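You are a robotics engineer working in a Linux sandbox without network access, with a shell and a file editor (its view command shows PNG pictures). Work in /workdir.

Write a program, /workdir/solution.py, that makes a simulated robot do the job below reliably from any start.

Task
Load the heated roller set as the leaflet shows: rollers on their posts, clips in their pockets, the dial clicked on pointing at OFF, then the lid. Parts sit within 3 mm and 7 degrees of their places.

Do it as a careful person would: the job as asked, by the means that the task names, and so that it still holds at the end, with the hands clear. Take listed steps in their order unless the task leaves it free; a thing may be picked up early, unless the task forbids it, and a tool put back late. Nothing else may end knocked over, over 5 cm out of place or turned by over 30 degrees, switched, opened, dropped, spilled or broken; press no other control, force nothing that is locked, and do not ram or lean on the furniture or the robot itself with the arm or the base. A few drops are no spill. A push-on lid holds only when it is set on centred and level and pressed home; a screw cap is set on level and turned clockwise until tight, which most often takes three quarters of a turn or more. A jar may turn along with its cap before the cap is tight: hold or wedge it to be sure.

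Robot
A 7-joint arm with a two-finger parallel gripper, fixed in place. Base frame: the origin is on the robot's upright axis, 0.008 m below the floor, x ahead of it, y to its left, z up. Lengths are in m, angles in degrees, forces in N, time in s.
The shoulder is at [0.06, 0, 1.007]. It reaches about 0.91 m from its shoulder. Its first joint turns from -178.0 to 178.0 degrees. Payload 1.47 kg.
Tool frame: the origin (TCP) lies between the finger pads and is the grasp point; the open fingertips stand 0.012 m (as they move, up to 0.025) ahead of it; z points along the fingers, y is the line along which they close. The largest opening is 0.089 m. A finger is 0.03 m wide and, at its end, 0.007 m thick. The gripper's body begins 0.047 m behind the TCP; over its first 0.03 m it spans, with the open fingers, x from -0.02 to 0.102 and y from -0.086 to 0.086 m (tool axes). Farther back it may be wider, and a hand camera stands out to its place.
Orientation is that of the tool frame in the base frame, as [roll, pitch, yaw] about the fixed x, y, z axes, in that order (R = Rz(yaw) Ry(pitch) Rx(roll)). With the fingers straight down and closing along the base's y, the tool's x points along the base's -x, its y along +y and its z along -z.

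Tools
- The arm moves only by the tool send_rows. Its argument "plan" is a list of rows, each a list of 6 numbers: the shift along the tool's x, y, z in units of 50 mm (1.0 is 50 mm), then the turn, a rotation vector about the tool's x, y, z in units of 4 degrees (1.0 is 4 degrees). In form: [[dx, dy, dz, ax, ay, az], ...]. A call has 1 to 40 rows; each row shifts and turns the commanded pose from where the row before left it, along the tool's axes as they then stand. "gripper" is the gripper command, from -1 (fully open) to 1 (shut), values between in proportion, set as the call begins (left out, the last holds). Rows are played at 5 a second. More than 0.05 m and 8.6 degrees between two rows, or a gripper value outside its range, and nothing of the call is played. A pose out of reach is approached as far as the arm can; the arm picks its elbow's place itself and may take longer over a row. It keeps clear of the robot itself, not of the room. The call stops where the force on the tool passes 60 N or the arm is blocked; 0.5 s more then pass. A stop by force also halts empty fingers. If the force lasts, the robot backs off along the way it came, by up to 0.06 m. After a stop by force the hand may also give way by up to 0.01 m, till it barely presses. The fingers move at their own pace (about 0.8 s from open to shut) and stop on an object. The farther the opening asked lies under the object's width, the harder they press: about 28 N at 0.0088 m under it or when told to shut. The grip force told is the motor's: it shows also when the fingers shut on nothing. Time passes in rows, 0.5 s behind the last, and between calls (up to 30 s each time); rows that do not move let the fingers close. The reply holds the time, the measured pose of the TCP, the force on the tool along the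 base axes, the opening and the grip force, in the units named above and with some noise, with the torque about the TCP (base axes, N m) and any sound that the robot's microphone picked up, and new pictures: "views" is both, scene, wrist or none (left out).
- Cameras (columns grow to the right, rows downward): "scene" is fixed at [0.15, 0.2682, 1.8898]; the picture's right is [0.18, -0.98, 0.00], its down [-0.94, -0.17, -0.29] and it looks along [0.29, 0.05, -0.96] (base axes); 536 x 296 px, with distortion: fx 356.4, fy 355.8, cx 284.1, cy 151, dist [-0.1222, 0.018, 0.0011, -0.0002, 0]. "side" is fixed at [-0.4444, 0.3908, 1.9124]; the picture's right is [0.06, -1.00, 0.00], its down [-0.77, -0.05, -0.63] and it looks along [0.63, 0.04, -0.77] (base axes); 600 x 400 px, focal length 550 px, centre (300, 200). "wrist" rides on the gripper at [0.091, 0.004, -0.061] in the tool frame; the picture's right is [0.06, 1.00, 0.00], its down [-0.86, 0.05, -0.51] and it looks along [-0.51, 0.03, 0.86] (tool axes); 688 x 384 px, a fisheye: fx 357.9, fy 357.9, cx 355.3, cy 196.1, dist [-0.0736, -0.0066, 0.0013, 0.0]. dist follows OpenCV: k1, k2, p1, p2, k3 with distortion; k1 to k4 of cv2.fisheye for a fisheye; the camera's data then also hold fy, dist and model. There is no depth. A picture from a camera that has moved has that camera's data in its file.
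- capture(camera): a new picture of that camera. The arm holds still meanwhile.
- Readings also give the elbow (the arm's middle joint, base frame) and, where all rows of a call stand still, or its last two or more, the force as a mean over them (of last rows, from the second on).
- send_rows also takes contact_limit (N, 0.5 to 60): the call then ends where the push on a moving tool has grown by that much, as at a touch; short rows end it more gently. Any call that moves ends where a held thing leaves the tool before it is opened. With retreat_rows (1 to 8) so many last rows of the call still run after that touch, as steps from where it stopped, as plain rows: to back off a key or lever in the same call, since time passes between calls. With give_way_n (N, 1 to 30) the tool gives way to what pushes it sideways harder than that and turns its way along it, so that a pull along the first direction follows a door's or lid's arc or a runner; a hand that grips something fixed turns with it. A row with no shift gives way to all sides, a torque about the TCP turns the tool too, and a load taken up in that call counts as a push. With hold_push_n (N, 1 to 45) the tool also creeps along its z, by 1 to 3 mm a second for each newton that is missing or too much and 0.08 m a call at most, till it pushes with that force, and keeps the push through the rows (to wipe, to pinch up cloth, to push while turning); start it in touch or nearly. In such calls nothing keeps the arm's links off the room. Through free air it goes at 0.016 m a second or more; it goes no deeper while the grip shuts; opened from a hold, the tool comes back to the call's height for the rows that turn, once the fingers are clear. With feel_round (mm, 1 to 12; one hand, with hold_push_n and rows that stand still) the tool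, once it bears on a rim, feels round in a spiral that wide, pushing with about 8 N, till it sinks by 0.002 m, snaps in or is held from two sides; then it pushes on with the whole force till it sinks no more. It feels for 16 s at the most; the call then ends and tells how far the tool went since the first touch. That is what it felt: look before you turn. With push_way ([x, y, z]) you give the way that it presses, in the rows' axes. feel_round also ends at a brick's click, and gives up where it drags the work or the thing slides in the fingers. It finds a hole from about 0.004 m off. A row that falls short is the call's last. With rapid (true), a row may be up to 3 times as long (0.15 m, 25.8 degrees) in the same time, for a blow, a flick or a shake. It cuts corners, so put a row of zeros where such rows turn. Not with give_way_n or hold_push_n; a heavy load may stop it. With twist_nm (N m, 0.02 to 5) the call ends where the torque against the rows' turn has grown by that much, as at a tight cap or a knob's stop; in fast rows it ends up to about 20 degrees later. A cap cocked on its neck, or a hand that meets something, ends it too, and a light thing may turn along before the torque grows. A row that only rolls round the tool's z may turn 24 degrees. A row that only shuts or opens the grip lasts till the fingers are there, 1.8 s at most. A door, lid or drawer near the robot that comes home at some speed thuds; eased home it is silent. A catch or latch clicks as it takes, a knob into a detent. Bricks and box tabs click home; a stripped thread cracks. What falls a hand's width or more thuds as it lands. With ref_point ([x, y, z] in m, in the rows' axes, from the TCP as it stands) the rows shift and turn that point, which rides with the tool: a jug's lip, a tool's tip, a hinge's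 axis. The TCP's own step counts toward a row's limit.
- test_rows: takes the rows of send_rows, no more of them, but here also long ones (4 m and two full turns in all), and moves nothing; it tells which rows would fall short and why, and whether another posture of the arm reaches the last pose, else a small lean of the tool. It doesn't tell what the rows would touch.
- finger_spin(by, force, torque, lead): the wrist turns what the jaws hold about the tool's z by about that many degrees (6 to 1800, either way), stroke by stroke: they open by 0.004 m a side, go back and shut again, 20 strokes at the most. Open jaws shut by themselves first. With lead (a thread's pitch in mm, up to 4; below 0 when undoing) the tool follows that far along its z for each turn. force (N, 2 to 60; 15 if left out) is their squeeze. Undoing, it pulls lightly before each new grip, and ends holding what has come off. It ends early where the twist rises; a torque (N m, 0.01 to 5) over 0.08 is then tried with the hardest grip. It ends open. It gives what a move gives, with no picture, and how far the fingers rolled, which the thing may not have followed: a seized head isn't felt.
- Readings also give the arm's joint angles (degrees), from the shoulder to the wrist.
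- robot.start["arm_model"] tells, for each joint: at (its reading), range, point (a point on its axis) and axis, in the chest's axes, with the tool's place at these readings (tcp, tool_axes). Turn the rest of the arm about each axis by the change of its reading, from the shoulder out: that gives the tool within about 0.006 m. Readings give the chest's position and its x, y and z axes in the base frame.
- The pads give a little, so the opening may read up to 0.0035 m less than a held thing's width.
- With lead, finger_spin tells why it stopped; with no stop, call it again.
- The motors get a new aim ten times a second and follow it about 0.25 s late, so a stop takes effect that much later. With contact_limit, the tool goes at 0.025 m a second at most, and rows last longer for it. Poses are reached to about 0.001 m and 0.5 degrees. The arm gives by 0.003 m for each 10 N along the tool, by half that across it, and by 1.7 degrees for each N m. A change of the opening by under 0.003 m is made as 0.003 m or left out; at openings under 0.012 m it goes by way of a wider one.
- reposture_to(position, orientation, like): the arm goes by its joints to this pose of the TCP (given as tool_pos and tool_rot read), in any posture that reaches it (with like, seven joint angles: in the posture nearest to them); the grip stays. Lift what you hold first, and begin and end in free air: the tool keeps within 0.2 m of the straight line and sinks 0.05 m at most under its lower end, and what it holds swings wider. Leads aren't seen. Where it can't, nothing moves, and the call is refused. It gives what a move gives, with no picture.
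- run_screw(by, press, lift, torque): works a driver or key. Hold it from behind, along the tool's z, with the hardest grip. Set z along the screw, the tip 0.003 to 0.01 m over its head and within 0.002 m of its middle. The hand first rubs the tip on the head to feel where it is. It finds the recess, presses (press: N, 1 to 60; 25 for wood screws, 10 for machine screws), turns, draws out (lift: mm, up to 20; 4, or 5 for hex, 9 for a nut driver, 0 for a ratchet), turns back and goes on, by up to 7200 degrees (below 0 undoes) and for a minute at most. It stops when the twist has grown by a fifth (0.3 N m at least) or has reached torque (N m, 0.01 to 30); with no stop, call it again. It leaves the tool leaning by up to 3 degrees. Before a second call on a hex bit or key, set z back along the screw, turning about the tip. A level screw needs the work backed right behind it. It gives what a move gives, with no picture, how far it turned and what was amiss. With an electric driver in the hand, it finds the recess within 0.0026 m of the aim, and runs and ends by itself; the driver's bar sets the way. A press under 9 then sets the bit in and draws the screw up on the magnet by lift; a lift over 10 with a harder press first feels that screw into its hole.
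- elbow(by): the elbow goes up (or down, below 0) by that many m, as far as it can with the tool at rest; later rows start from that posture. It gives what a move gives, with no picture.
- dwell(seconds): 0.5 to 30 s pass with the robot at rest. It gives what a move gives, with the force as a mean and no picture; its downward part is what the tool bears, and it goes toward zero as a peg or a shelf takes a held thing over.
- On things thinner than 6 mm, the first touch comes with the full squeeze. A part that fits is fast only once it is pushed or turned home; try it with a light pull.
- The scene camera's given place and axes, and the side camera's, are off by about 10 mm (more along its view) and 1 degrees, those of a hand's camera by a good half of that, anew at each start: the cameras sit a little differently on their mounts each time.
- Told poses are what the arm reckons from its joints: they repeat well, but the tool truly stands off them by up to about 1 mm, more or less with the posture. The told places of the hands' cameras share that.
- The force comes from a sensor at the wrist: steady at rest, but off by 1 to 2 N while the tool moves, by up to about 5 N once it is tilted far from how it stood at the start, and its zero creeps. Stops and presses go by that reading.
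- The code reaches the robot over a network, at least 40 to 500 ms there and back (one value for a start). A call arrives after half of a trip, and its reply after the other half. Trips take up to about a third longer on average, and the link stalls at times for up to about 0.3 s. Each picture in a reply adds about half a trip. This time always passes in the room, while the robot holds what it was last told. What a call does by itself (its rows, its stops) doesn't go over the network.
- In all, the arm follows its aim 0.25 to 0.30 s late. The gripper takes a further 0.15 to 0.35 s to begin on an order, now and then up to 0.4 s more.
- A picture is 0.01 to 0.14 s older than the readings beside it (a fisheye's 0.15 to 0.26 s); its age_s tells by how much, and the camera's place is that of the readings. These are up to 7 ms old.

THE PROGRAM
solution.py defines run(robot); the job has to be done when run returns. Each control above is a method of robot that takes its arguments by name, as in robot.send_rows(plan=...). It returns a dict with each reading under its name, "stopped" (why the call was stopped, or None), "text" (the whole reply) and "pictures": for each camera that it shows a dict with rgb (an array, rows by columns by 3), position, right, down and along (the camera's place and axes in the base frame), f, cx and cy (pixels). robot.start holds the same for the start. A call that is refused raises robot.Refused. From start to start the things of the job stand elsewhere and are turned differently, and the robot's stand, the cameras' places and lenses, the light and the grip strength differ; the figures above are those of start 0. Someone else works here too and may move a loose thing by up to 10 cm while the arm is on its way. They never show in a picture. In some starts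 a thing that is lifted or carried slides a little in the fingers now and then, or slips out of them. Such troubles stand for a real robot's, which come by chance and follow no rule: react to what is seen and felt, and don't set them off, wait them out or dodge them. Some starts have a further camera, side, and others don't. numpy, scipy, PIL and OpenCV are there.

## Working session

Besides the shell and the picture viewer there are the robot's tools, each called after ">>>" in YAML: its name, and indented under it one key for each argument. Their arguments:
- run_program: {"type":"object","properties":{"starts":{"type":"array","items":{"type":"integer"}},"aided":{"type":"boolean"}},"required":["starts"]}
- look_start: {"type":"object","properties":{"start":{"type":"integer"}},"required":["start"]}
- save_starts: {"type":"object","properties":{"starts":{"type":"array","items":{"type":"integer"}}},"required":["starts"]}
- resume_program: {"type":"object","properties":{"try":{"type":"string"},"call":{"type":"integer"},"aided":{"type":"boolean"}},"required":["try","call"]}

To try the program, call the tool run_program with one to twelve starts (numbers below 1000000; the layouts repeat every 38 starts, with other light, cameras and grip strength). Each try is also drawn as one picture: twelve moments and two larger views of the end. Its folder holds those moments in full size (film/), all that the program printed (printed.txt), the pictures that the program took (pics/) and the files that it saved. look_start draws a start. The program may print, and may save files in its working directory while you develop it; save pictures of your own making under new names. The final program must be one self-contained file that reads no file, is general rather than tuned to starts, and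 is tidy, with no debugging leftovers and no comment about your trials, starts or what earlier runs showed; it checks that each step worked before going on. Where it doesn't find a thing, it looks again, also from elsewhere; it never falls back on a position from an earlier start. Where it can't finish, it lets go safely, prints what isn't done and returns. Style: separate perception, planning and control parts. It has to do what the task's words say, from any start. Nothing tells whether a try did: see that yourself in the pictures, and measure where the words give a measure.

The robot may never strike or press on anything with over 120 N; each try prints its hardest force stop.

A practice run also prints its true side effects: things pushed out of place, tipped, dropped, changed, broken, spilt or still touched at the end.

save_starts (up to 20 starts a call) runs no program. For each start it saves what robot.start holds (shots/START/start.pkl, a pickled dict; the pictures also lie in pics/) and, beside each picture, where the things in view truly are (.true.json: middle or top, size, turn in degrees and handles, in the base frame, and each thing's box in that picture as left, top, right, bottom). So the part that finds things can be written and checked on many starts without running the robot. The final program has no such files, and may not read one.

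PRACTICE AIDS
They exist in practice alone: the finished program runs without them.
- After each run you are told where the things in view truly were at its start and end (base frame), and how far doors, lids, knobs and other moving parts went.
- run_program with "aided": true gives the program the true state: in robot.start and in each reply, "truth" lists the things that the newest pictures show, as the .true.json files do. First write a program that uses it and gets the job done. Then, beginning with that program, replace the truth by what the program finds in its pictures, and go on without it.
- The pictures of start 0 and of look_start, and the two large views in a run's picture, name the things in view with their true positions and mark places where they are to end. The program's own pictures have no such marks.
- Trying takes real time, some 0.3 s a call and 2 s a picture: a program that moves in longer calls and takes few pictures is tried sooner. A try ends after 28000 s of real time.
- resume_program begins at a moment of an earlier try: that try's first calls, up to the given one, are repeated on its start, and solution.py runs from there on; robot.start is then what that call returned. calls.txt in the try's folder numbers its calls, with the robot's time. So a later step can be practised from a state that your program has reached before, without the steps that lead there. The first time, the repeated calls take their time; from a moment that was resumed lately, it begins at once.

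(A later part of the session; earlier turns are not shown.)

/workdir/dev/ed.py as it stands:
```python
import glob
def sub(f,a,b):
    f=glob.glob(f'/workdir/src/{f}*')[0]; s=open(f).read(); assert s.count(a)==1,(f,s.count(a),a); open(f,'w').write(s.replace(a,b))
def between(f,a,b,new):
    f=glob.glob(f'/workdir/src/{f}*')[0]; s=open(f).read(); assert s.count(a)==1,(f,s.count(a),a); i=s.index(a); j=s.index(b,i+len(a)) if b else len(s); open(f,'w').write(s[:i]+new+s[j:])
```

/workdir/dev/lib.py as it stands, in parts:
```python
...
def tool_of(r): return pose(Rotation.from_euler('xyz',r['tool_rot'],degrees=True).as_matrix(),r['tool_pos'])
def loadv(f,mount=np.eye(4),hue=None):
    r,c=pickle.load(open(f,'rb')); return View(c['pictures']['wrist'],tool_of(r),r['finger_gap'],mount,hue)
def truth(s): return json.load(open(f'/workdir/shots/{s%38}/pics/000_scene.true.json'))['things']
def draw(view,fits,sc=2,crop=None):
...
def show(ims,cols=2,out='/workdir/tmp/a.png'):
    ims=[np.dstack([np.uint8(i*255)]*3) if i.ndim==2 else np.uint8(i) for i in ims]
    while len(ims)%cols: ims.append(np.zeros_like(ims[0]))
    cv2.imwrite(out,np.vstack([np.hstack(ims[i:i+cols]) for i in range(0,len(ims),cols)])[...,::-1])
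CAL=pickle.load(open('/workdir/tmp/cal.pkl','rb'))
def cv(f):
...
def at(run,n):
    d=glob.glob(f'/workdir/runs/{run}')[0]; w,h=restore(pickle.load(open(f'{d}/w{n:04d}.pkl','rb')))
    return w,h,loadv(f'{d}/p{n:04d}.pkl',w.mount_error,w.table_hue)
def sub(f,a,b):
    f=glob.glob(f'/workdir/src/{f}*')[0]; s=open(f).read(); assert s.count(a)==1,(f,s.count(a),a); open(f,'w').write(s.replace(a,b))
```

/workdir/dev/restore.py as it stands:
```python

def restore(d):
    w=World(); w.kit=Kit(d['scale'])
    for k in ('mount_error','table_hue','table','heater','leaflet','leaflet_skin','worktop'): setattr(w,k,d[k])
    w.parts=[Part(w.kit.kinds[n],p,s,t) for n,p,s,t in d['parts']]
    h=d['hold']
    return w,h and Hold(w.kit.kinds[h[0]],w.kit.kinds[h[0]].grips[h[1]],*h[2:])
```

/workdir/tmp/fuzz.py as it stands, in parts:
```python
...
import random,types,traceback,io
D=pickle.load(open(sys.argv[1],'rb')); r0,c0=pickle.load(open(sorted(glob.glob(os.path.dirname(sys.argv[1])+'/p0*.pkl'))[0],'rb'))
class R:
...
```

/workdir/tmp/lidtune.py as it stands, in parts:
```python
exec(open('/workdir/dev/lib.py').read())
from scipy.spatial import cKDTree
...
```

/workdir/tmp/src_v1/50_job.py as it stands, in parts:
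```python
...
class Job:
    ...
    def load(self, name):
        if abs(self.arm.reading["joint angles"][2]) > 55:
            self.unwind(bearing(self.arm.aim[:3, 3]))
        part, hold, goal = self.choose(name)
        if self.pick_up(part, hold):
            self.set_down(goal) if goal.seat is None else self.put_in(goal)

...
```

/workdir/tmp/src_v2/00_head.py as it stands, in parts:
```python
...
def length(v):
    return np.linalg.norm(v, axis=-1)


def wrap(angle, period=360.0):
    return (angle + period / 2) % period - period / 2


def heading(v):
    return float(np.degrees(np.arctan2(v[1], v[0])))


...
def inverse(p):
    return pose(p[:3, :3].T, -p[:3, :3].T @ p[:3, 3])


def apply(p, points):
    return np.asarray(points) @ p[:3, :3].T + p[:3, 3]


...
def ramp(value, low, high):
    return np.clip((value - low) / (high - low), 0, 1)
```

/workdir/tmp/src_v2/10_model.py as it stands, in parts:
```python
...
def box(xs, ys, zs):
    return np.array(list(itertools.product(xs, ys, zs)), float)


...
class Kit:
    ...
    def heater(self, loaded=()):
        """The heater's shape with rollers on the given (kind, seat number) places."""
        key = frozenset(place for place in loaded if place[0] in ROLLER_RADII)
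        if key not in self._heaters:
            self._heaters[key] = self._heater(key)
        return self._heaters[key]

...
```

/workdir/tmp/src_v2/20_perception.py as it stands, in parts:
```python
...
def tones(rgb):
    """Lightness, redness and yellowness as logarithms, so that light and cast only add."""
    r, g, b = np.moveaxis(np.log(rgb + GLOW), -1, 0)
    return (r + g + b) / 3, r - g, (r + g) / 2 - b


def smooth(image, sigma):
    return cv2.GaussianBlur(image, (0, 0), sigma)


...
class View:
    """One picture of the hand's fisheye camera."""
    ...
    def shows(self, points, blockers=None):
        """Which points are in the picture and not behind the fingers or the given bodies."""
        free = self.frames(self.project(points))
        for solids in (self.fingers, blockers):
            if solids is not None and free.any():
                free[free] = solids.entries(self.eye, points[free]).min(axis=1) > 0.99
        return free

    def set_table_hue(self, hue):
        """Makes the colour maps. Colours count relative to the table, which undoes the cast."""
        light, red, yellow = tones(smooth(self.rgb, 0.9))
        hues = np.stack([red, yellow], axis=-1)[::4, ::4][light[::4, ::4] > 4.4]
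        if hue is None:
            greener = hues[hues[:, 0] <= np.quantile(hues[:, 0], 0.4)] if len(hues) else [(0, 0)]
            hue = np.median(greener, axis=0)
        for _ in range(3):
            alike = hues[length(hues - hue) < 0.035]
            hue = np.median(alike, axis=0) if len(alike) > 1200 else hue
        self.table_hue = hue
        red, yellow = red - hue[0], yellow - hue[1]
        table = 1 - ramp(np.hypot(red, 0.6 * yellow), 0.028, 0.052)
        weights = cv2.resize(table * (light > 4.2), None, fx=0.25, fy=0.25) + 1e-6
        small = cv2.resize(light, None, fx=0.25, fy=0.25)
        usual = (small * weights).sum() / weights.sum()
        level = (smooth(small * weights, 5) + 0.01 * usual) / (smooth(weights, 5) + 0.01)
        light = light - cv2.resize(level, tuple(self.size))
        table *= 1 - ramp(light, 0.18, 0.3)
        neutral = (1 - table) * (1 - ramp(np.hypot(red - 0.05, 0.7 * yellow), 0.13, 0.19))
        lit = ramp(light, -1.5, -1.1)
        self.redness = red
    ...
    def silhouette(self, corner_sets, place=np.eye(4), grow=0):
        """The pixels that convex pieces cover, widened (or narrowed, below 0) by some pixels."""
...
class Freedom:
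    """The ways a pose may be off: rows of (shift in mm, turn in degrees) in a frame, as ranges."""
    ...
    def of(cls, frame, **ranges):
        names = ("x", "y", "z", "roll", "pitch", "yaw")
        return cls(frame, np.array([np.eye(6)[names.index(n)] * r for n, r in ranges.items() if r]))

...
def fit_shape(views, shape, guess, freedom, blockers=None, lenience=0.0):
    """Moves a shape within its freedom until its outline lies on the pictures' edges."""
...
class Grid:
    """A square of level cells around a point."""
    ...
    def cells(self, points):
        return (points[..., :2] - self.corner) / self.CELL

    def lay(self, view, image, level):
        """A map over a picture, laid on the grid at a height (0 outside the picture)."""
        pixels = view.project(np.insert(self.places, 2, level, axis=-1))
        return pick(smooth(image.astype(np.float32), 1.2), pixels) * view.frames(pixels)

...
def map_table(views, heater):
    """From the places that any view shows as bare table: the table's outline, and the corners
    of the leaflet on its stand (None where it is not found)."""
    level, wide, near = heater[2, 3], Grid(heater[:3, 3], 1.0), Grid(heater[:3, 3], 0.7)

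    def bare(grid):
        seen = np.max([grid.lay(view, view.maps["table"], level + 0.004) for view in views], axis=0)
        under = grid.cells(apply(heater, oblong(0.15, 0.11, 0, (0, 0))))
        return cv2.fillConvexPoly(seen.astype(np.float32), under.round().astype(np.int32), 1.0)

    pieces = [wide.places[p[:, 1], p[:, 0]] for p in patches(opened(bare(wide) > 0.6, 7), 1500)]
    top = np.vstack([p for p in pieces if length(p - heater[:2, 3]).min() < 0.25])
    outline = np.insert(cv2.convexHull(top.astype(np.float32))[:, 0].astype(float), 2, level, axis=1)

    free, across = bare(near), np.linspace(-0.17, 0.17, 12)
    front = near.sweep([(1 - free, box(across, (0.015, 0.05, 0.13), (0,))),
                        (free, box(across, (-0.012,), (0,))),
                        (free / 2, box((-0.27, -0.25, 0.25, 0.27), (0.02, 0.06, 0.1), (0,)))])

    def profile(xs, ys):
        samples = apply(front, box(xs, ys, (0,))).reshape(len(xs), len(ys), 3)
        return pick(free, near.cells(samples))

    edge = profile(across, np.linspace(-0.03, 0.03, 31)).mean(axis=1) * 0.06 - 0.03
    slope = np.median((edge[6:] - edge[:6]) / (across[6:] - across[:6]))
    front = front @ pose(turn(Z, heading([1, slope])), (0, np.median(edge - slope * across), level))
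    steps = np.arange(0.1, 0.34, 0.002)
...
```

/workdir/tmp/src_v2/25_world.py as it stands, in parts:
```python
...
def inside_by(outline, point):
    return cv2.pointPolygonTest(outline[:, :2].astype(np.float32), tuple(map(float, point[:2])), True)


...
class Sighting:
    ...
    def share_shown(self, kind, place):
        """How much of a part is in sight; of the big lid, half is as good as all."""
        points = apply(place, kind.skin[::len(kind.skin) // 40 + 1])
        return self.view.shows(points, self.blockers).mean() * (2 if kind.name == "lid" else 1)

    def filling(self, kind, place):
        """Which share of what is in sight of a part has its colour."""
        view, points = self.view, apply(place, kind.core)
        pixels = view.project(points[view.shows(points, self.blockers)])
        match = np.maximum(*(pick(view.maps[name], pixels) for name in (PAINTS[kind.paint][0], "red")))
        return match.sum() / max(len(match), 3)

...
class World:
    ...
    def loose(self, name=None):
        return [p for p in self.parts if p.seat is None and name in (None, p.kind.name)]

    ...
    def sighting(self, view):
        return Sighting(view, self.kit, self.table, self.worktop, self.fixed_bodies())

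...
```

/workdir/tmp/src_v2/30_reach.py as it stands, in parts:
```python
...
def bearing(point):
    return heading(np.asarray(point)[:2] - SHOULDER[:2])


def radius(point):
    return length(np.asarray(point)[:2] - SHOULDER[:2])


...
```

```bash
cd /workdir && cat > tmp/t.py <<'E'
exec(open('/workdir/dev/lib.py').read())
ims=[]
for d in sorted(glob.glob('runs/01[028]_*')):
    if not os.path.exists(d+'/cal.pkl'): continue
    m,H,sc,hue,wt,lf=pickle.load(open(d+'/cal.pkl','rb'))
    fs=sorted(glob.glob(d+'/p0*.pkl'))[:10]
    vs=[loadv(f,m,hue) for f in fs]
    wt2,lf2=map_table(vs,H)
    print(d,hue,None if lf2 is None else (apply(inverse(H),lf2[[0,4]]).mean(0),length(lf2[0]-lf2[4]), length(lf2-lf).max(), inside_by(wt2,lf2[0]),inside_by(wt2,lf2[4]), radius(lf2[[0,4]].mean(0)), wrap(heading(lf2[3]-lf2[0])-bearing(lf2[[0,4]].mean(0)))))
    near=Grid(H[:3,3],.7); seen=np.max([near.lay(v,v.maps['table'],H[2,3]+.004) for v in vs],axis=0)
    im=np.dstack([np.uint8(seen*255)]*3)
    if lf2 is not None:
        for c in near.cells(lf2): cv2.circle(im,tuple(c.astype(int)),3,(255,0,0),-1)
    cv2.polylines(im,[near.cells(wt2).astype(np.int32)],True,(0,255,0))
    cv2.putText(im,d[5:],(3,12),0,.42,(255,255,0))
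    ims.append(im)
show(ims,4)
E
python tmp/t.py
```

```text
runs/012_start38 [-0.037  0.074] (array([0.053, 0.182, 0.   ]), np.float64(0.38249409198760986), np.float64(0.0), 0.28467277432240895, 0.308605274823783, np.float64(0.7417285322888221), 3.8377088981223153)
runs/012_start39 [-0.075  0.003] (array([-0.045,  0.227,  0.   ]), np.float64(0.37383162975311274), np.float64(0.0), 0.29055605970642495, 0.25742378131485244, np.float64(0.8049152881071878), 16.01180271277792)
runs/012_start40 [-0.021  0.064] (array([-0.234,  0.049,  0.   ]), np.float64(0.38733065128326416), np.float64(0.0), 0.26805584449478237, 0.31118431221266624, np.float64(0.6415827785612347), 2.438702496943506)
runs/012_start51 [-0.106  0.034] (array([ 0.053, -0.133,  0.   ]), np.float64(0.4119186997413635), np.float64(0.0), 0.27749817937391785, 0.34468417964023285, np.float64(0.728516017520415), -4.695083407583667)
runs/018_start100 [0.062 0.097] (array([-0.567, -0.234, -0.   ]), np.float64(0.44443476200103754), np.float64(0.22543967164998002), 0.02087415541548764, 0.06974947822111428, np.float64(1.039953231529594), -3.1734245479102015)
runs/018_start111 [-0.045  0.016] (array([-0.243,  0.073,  0.   ]), np.float64(0.4457666277885437), np.float64(0.0), 0.3002359720267186, 0.24766398650313923, np.float64(0.7702717048568429), 11.57662906203035)
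runs/018_start77 [-0.128 -0.013] (array([-0.035,  0.225,  0.   ]), np.float64(0.39624333381652826), np.float64(0.0), 0.26263602690685706, 0.24997481415278913, np.float64(0.8057940007766407), 16.35672497673471)
runs/018_start78 [-0.028  0.009] (array([-0.233,  0.049,  0.   ]), np.float64(0.3830257058143615), np.float64(0.0), 0.26675955331374135, 0.31051999544605263, np.float64(0.6407879969778879), 2.226809355007333)
runs/018_start80 [-0.095  0.127] (array([0.1  , 0.199, 0.   ]), np.float64(0.40733297169208527), np.float64(0.0), 0.3561345896077454, 0.2604848997266209, np.float64(0.7888032462187017), 25.3676988356286)
runs/018_start89 [-0.108 -0.021] (array([ 0.051, -0.135,  0.   ]), np.float64(0.40548121929168696), np.float64(0.0), 0.27862814878581665, 0.3459998840484935, np.float64(0.7306075753842213), -4.568723332068089)
```

View /workdir/tmp/a.png

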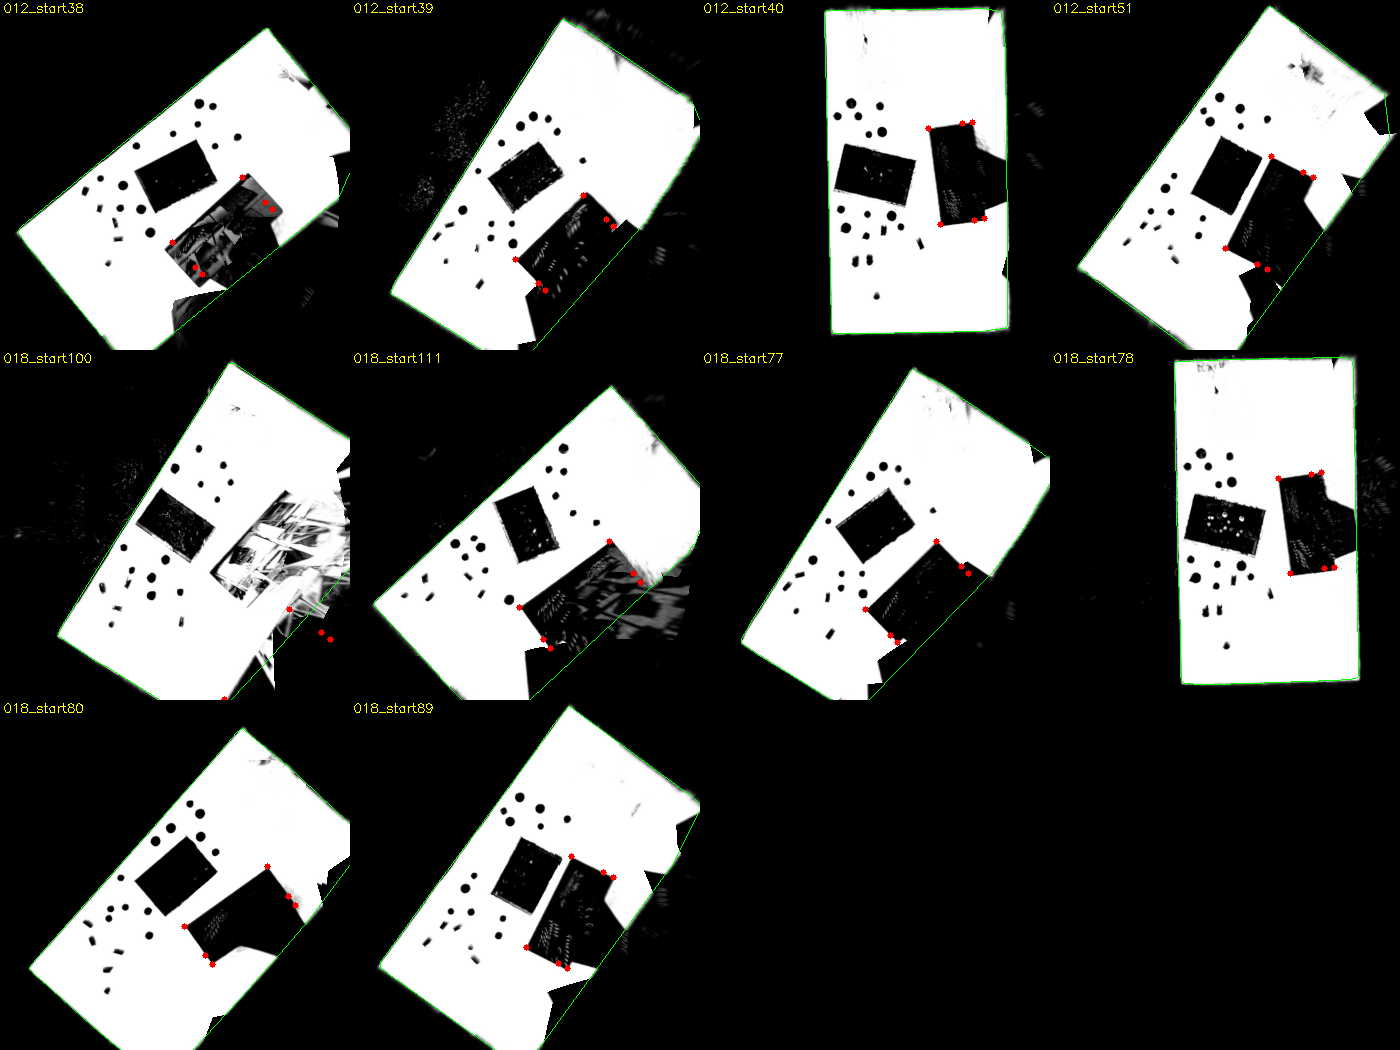

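```bash
cd /workdir && cat > tmp/t2.py <<'E'
exec(open('/workdir/dev/lib.py').read())
ims=[]
for d in ['runs/018_start100','runs/012_start38']:
    m,H,sc,hue,wt,lf=pickle.load(open(d+'/cal.pkl','rb'))
    fs=sorted(glob.glob(d+'/p0*.pkl'))[:10]
    for f in fs:
        v=loadv(f,m,hue)
        light,red,yel=tones(smooth(v.rgb,.9))
        t=np.hypot(red-v.table_hue[0],.6*(yel-v.table_hue[1]))<.04
        h=np.histogram(light[t],np.arange(4.4,5.7,.1))[0]
        print(f,(100*h/t.size).round().astype(int))
        if d.endswith('100'): ims.append(cv2.resize(v.rgb,None,fx=.5,fy=.5))
show(ims,4)
E
python tmp/t2.py
```

```text
runs/018_start100/p0004.pkl [ 0  0  0  0  1  3  5 18 14  2  0  0]
runs/018_start100/p0006.pkl [ 0  0  0  0  1  2 11 25  2  0  0  0]
runs/018_start100/p0008.pkl [ 0  0  0  1  2  7 26 15  3  0  1  2]
runs/018_start100/p0010.pkl [ 0  0  0  0  2  4 16 22  3  0  2  5]
runs/018_start100/p0012.pkl [ 0  1  1  1  7  4 18  9  0  0  0  0]
runs/018_start100/p0014.pkl [ 0  0  0  1  1  3  8 13  2  0  0  0]
runs/018_start100/p0016.pkl [ 0  0  0  0  1  3 15  8  3  0  1  4]
runs/018_start100/p0019.pkl [ 0  0  1  1  1  3  8 16  5  0  0  1]
runs/018_start100/p0022.pkl [ 0  0  0  1  4  6 26  8  0  0  0  0]
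runs/018_start100/p0025.pkl [ 0  0  0  0  1  2  8 15  4  0  1  3]
runs/012_start38/p0004.pkl [ 0  0  0  0  0  0  1  2  3 14 16  0]
runs/012_start38/p0006.pkl [ 0  0  0  0  0  0  1  3 10  8 10  0]
runs/012_start38/p0008.pkl [ 0  0  0  0  0  1  2  8 17 17  0  0]
runs/012_start38/p0010.pkl [ 0  0  0  0  1  2  2  3 15 18  4  1]
runs/012_start38/p0012.pkl [ 0  1  0  0  1  5  4  5 25  2  0  0]
runs/012_start38/p0014.pkl [ 0  0  0  0  0  0  1  2  7 18  1  0]
runs/012_start38/p0016.pkl [ 0  0  0  0  0  1  1  5  8 13  0  0]
runs/012_start38/p0018.pkl [ 0  0  0  0  0  1  1  2  5 17  4  1]
runs/012_start38/p0020.pkl [ 0  0  0  0  0  1  2  2  5 16  9  9]
runs/012_start38/p0022.pkl [0 0 0 0 0 1 2 3 9 6 2 0]
```

View /workdir/tmp/a.png

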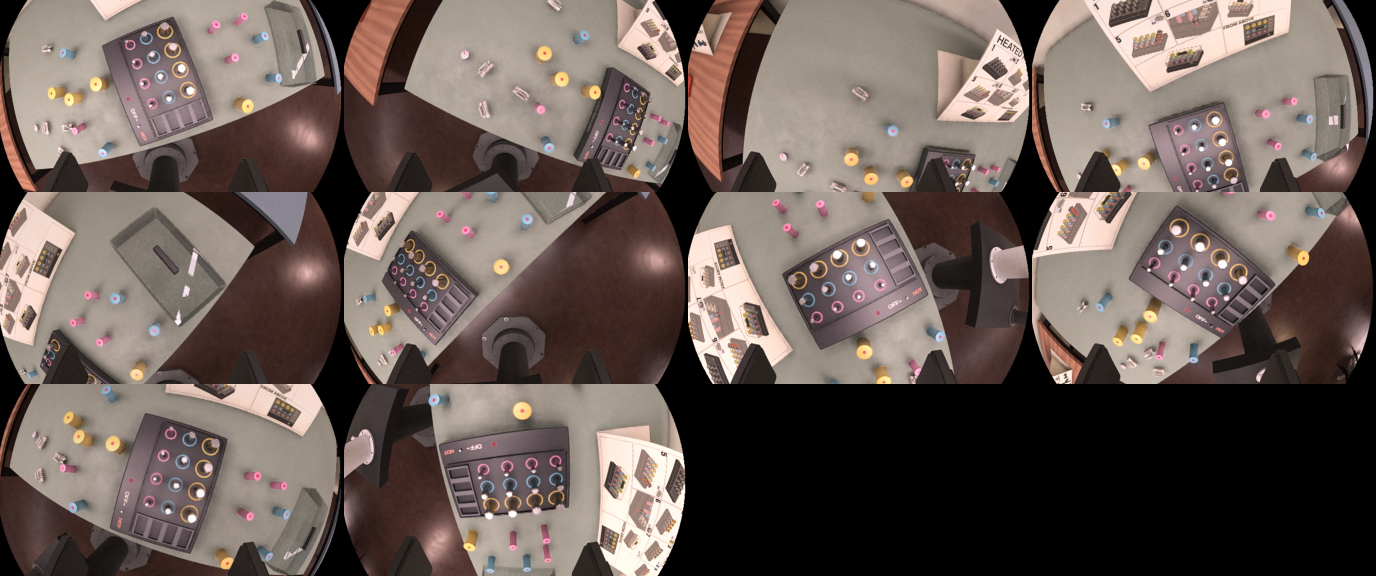

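```bash
cd /workdir && cat > tmp/t2.py <<'E'
exec(open('/workdir/dev/lib.py').read())
for d in sorted(glob.glob('runs/01[28]_*')):
    m,H,sc,hue,wt,lf=pickle.load(open(d+'/cal.pkl','rb'))
    fs=sorted(glob.glob(d+'/p0*.pkl'))[:10]
    L=[];T=[]
    for f in fs:
        v=loadv(f,m,hue)
        if d.endswith('100'):
            v=loadv(fs[3],m,hue); s=np.zeros(v.rgb.shape[:2],bool); s[0:100,200:450]=1
        else: s=v.silhouette([lf],grow=-8)
        t=v.silhouette([wt],grow=-8)&~v.silhouette([lf],grow=30)&(v.maps['table']>.5)
        if d.endswith('100'): t[:200]=0
        L.append(v.rgb[s]);T.append(v.rgb[t])
    L=np.vstack(L);T=np.vstack(T)
    print(d,'leaf',np.quantile(L,[.5,.7,.9],axis=0).astype(int).tolist(),'table',np.quantile(T,[.5,.9,.99],axis=0).astype(int).tolist())
E
python tmp/t2.py
```

```text
runs/012_start38 leaf [[227, 214, 197], [250, 237, 219], [255, 254, 237]] table [[191, 199, 179], [217, 226, 205], [247, 255, 234]]
runs/012_start39 leaf [[186, 184, 175], [219, 218, 208], [244, 244, 235]] table [[142, 154, 147], [168, 182, 175], [180, 194, 187]]
runs/012_start40 leaf [[186, 173, 169], [205, 191, 187], [219, 205, 201]] table [[160, 164, 151], [183, 186, 172], [195, 199, 185]]
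runs/012_start51 leaf [[201, 199, 189], [218, 217, 206], [255, 254, 252]] table [[165, 185, 169], [198, 221, 202], [214, 239, 218]]
runs/018_start100 leaf [[228, 198, 184], [254, 229, 217], [255, 232, 221]] table [[167, 156, 146], [182, 170, 159], [191, 179, 167]]
runs/018_start111 leaf [[215, 202, 198], [244, 231, 227], [255, 248, 245]] table [[175, 183, 176], [195, 204, 196], [205, 214, 207]]
runs/018_start77 leaf [[201, 206, 197], [229, 234, 225], [254, 254, 251]] table [[150, 172, 162], [176, 202, 191], [190, 217, 206]]
runs/018_start78 leaf [[196, 187, 188], [215, 205, 206], [227, 217, 218]] table [[146, 151, 147], [165, 170, 166], [176, 180, 177]]
runs/018_start80 leaf [[209, 205, 178], [225, 221, 193], [239, 234, 205]] table [[186, 205, 169], [208, 230, 192], [223, 245, 206]]
runs/018_start89 leaf [[208, 213, 209], [234, 240, 236], [247, 253, 250]] table [[140, 157, 151], [154, 172, 167], [166, 186, 180]]
```

```bash
cd /workdir && python - <<'E'
exec(open('dev/ed.py').read())
sub('20','''        light, red, yellow = tones(smooth(self.rgb, 0.9))
        hues = np.stack([red, yellow], axis=-1)[::4, ::4][light[::4, ::4] > 4.4]
''','''        soft = smooth(self.rgb, 0.9)
        (light, red, yellow), burnt = tones(soft), ramp(soft[..., 0], 243, 250)
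        hues = np.stack([red, yellow], axis=-1)[::4, ::4][((light > 4.4) & (burnt == 0))[::4, ::4]]
''')
sub('20','''        table = 1 - ramp(np.hypot(red, 0.6 * yellow), 0.028, 0.052)
''','''        table = (1 - ramp(np.hypot(red, 0.6 * yellow), 0.028, 0.052)) * (1 - burnt)
''')
sub('20','''                        (free / 2, box((-0.27, -0.25, 0.25, 0.27), (0.02, 0.06, 0.1), (0,)))])
''','''                        (free / 2, box((-0.27, -0.25, 0.25, 0.27), (0.02, 0.06, 0.1), (0,)))],
                       bearing(heater[:3, 3]) + np.arange(-160, -19, 4),
                       length(near.places - heater[:2, 3]) < 0.42)
''')
E
cat > tmp/t3.py <<'E'
exec(open('/workdir/dev/lib.py').read())
from multiprocessing import Pool
def one(a):
    d,seed=a
    rng=np.random.default_rng(seed)
    m,H,sc,hue,wt,lf=pickle.load(open(d+'/cal.pkl','rb'))
    if d.endswith('100'): lf=None
    r,y=rng.uniform(-.15,.08)-hue[0],rng.uniform(-.05,.15)-hue[1]
    fs=sorted(glob.glob(d+'/p0*.pkl'))[:10]
    v=loadv(fs[0],m,hue); lev=np.median(v.rgb[v.maps['table']>.5])
    want=rng.uniform(120,225)
    g=np.exp(np.array([r/2+y/3,-r/2+y/3,-2*y/3]))*want/lev if seed else np.ones(3)
    vs=[];h=None
    for f in fs:
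        R,c=pickle.load(open(f,'rb')); p=c['pictures']['wrist']; im=np.float32(p['rgb'])
        k=im[...,0]>252; im[...,0][k]=np.maximum(255,im[...,1][k]*np.exp(hue[0]+.1))
        p['rgb']=np.clip(im*g,0,255).round()
        vs.append(View(p,tool_of(R),R['finger_gap'],m,h)); h=vs[0].table_hue
    try: wt2,lf2=map_table(vs,H)
    except Exception as e: return d,seed,round(want),repr(e)
    return d,seed,round(want),h,None if lf2 is None else (np.round(length(lf2-lf).max(),3) if lf is not None else lf2[[0,4],:2].ravel())
with Pool(os.cpu_count()) as P:
    for r in P.map(one,[(d,s and s+10*i) for i,d in enumerate(sorted(glob.glob('runs/01[28]_*'))) for s in range(6)]): print(*r)
E
nproc; time python tmp/t3.py
```

```text
2
runs/012_start38 0 124 [-0.037  0.074] 0.068
runs/012_start38 1 135 [-0.033  0.133] 0.07
runs/012_start38 2 205 [-0.088  0.014] 0.07
runs/012_start38 3 204 [-0.126  0.002] 0.07
runs/012_start38 4 223 [0.062 0.054] 0.033
runs/012_start38 5 174 [0.031 0.108] 0.069
runs/012_start39 0 124 [-0.075  0.003] 0.008
runs/012_start39 11 183 [-0.118  0.047] 0.003
runs/012_start39 12 140 [-0.09   0.128] 0.002
runs/012_start39 13 205 [0.041 0.114] 0.031
runs/012_start39 14 194 [0.034 0.021] 0.023
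runs/012_start39 15 156 [0.004 0.105] 0.015
runs/012_start40 0 124 [-0.021  0.064] 0.0
runs/012_start40 21 195 [0.027 0.072] 0.006
runs/012_start40 22 129 [-0.062 -0.005] 0.0
runs/012_start40 23 134 [0.008 0.076] 0.001
runs/012_start40 24 180 [-0.071  0.034] 0.001
runs/012_start40 25 143 [-0.106 -0.042] 0.002
runs/012_start51 0 124 [-0.106  0.034] 0.001
runs/012_start51 31 191 [ 0.046 -0.031] 0.033
runs/012_start51 32 160 [-0.112  0.062] 0.001
runs/012_start51 33 215 [-0.051  0.063] 0.001
runs/012_start51 34 145 [-0.145  0.117] 0.001
runs/012_start51 35 218 [-0.073  0.042] 0.001
runs/018_start100 0 124 [0.062 0.096] [0.673 0.325 0.955 0.022]
runs/018_start100 41 133 [0.068 0.101] [0.673 0.327 0.956 0.019]
runs/018_start100 42 210 [0.031 0.042] [0.701 0.308 0.965 0.023]
runs/018_start100 43 122 [ 0.004 -0.032] [0.672 0.326 0.958 0.018]
runs/018_start100 44 163 [-0.109  0.008] [0.672 0.326 0.963 0.012]
runs/018_start100 45 200 [-0.013  0.059] [0.683 0.319 0.966 0.018]
runs/018_start111 0 124 [-0.045  0.016] 0.01
runs/018_start111 51 147 [0.059 0.011] 0.008
runs/018_start111 52 175 [-0.01   0.062] 0.01
runs/018_start111 53 155 [-0.14   0.088] 0.011
runs/018_start111 54 128 [-0.093  0.05 ] 0.01
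runs/018_start111 55 143 [0.036 0.115] 0.009
runs/018_start77 0 124 [-0.128 -0.013] 0.0
runs/018_start77 61 190 [-0.068  0.098] 0.0
runs/018_start77 62 202 [-0.018  0.093] 0.002
runs/018_start77 63 141 [-0.028  0.136] 0.0
runs/018_start77 64 127 [0.053 0.049] 0.009
runs/018_start77 65 159 [-0.138  0.049] 0.001
runs/018_start78 0 124 [-0.028  0.009] 0.0
runs/018_start78 71 200 [-0.089  0.053] 0.001
runs/018_start78 72 144 [ 0.037 -0.044] 0.003
runs/018_start78 73 148 [-0.036  0.01 ] 0.001
runs/018_start78 74 191 [0.05  0.052] 0.02
runs/018_start78 75 190 [-0.097 -0.017] 0.001
runs/018_start80 0 124 [-0.095  0.127] 0.0
runs/018_start80 81 216 [-0.053  0.   ] 0.001
runs/018_start80 82 143 [0.069 0.119] 0.004
runs/018_start80 83 186 [-0.078 -0.031] 0.001
runs/018_start80 84 199 [0.012 0.13 ] 0.001
runs/018_start80 85 169 [-0.136  0.049] 0.0
runs/018_start89 0 124 [-0.108 -0.021] 0.001
runs/018_start89 91 206 [-0.089  0.123] 0.002
runs/018_start89 92 157 [-0.021 -0.033] 0.002
runs/018_start89 93 168 [0.063 0.053] 0.015
runs/018_start89 94 196 [-0.098  0.1  ] 0.002
runs/018_start89 95 144 [-0.032  0.121] 0.001
real	0m25.252s
user	0m43.679s
sys	0m3.595s
```

```bash
cd /workdir && python tmp/t.py | cut -c1-150
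```

```text
runs/012_start38 [-0.037  0.074] (array([0.045, 0.183, 0.   ]), np.float64(0.4548096060752868), np.float64(0.06834782292353664), 0.2849217026460784, 0
runs/012_start39 [-0.075  0.003] (array([-0.048,  0.226,  0.   ]), np.float64(0.3677591681480407), np.float64(0.007954361646285322), 0.289841394320837
runs/012_start40 [-0.021  0.064] (array([-0.234,  0.049,  0.   ]), np.float64(0.38732627034187317), np.float64(2.039025536578186e-05), 0.2680404009319
runs/012_start51 [-0.106  0.034] (array([ 0.053, -0.134,  0.   ]), np.float64(0.4119116365909577), np.float64(0.0005572432876537625), 0.27779034731507
runs/018_start100 [0.062 0.097] (array([-0.245,  0.13 ,  0.   ]), np.float64(0.41325540840625774), np.float64(0.6382679059737534), 0.3408047683406701,
runs/018_start111 [-0.045  0.016] (array([-0.242,  0.077,  0.   ]), np.float64(0.454001635313034), np.float64(0.010132381115118893), 0.300555839267993
runs/018_start77 [-0.128 -0.013] (array([-0.035,  0.225,  0.   ]), np.float64(0.39633166790008545), np.float64(0.00021756020889054508), 0.262848998582
runs/018_start78 [-0.028  0.009] (array([-0.233,  0.05 , -0.   ]), np.float64(0.3828658163547516), np.float64(0.00032295488787762664), 0.2669936374560
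runs/018_start80 [-0.095  0.127] (array([0.1  , 0.199, 0.   ]), np.float64(0.4073152691125869), np.float64(0.0003051437267773686), 0.3558877555153046,
runs/018_start89 [-0.108 -0.021] (array([ 0.051, -0.134,  0.   ]), np.float64(0.40602137148380285), np.float64(0.0012872723702642413), 0.2793122456592
```

View /workdir/tmp/a.png

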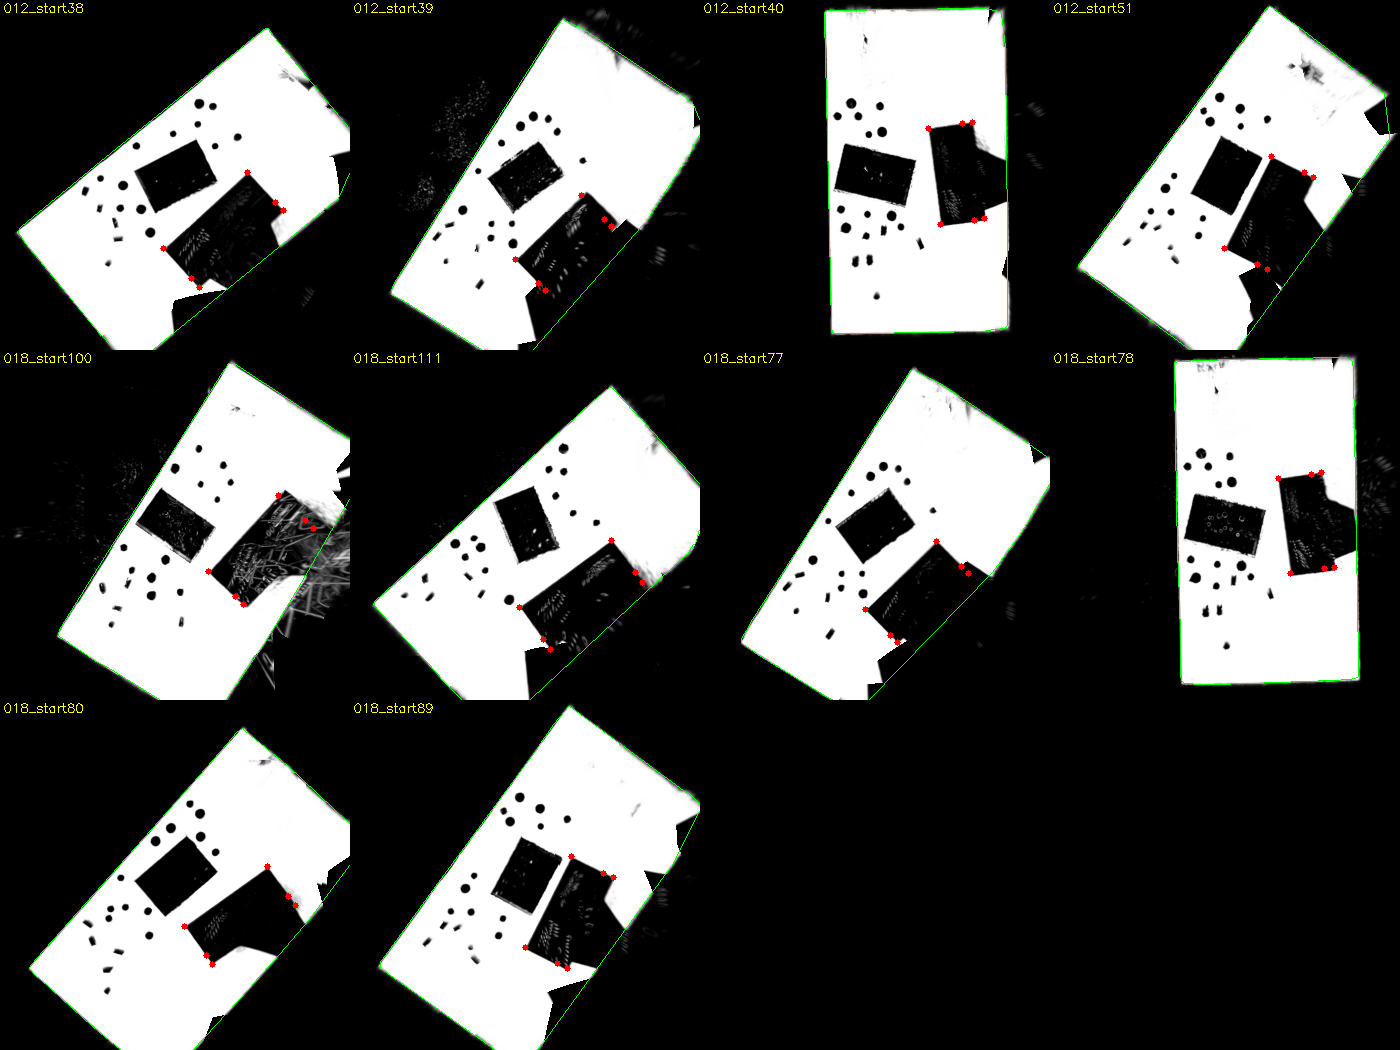

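```bash
cd /workdir && python - <<'E'
exec(open('dev/ed.py').read())
sub('20','''        return cv2.fillConvexPoly(seen.astype(np.float32), under.round().astype(np.int32), 1.0)
''','''        return cv2.fillConvexPoly(ramp(seen, 0.5, 0.85), under.round().astype(np.int32), 1.0)
''')
sub('20','bare(wide) > 0.6','bare(wide) > 0.3')
E
python tmp/t.py | cut -c1-120
cat > tmp/t2.py <<'E'
exec(open('/workdir/dev/lib.py').read())
ims=[]
for d in sorted(glob.glob('runs/018_*')):
    ws=sorted(glob.glob(d+'/w0*.pkl')); prev=None
    for f in ws:
        D=pickle.load(open(f,'rb')); has=any(p[0]=='lid' for p in D['parts']) or (D['hold'] and D['hold'][0]=='lid')
        if prev and prev[1] and not has:
            n=int(prev[0][-8:-4]); w,h,v=at(d[5:],n); s=w.sighting(v); lid=w.loose('lid')[0]
            fit=s.fit(lid.kind,lid.pose); raw=fit_shape([v],lid.kind.shape,lid.pose,Freedom.of(lid.pose,x=8,y=8,yaw=8),s.blockers)
            print(d,n,s.share_shown(lid.kind,lid.pose),s.filling(lid.kind,lid.pose),fit.support,raw.support,v.shows(apply(lid.pose,lid.kind.core),s.blockers).mean())
            ims.append(draw(v,[raw],1))
        prev=f,has
show(ims)
E
python tmp/t2.py
```

```text
runs/012_start38 [-0.037  0.074] (array([0.045, 0.182, 0.   ]), np.float64(0.4580372124910356), np.float64(0.07075798500
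runs/012_start39 [-0.075  0.003] (array([-0.037,  0.223,  0.   ]), np.float64(0.39649623632431025), np.float64(0.0260178
runs/012_start40 [-0.021  0.064] (array([-0.234,  0.046,  0.   ]), np.float64(0.39623923599719996), np.float64(0.0088306
runs/012_start51 [-0.106  0.034] (array([ 0.053, -0.132,  0.   ]), np.float64(0.41461342573165894), np.float64(0.0022871
runs/018_start100 [0.062 0.097] (array([-0.245,  0.146,  0.   ]), np.float64(0.45168581604957586), np.float64(0.63751666
runs/018_start111 [-0.045  0.016] (array([-0.24 ,  0.078,  0.   ]), np.float64(0.45765972137451155), np.float64(0.013739
runs/018_start77 [-0.128 -0.013] (array([-0.035,  0.223,  0.   ]), np.float64(0.3998101353645325), np.float64(0.00351113
runs/018_start78 [-0.028  0.009] (array([-0.233,  0.045,  0.   ]), np.float64(0.39377760887146), np.float64(0.0114157256
runs/018_start80 [-0.095  0.127] (array([0.1  , 0.198, 0.   ]), np.float64(0.40883594751358027), np.float64(0.0016496457
runs/018_start89 [-0.108 -0.021] (array([ 0.053, -0.133,  0.   ]), np.float64(0.4153275191783905), np.float64(0.01010845
runs/018_start100 225 0.7692307692307693 0.0 0.0 0.816203680508171 0.0
runs/018_start111 166 0.8717948717948718 0.0 0.0 0.8859232874332552 0.0
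runs/018_start77 96 0.6666666666666666 0.0 0.0 0.8894091566010387 0.0
runs/018_start89 96 0.6153846153846154 0.0 0.0 0.9795554476665522 0.0
```

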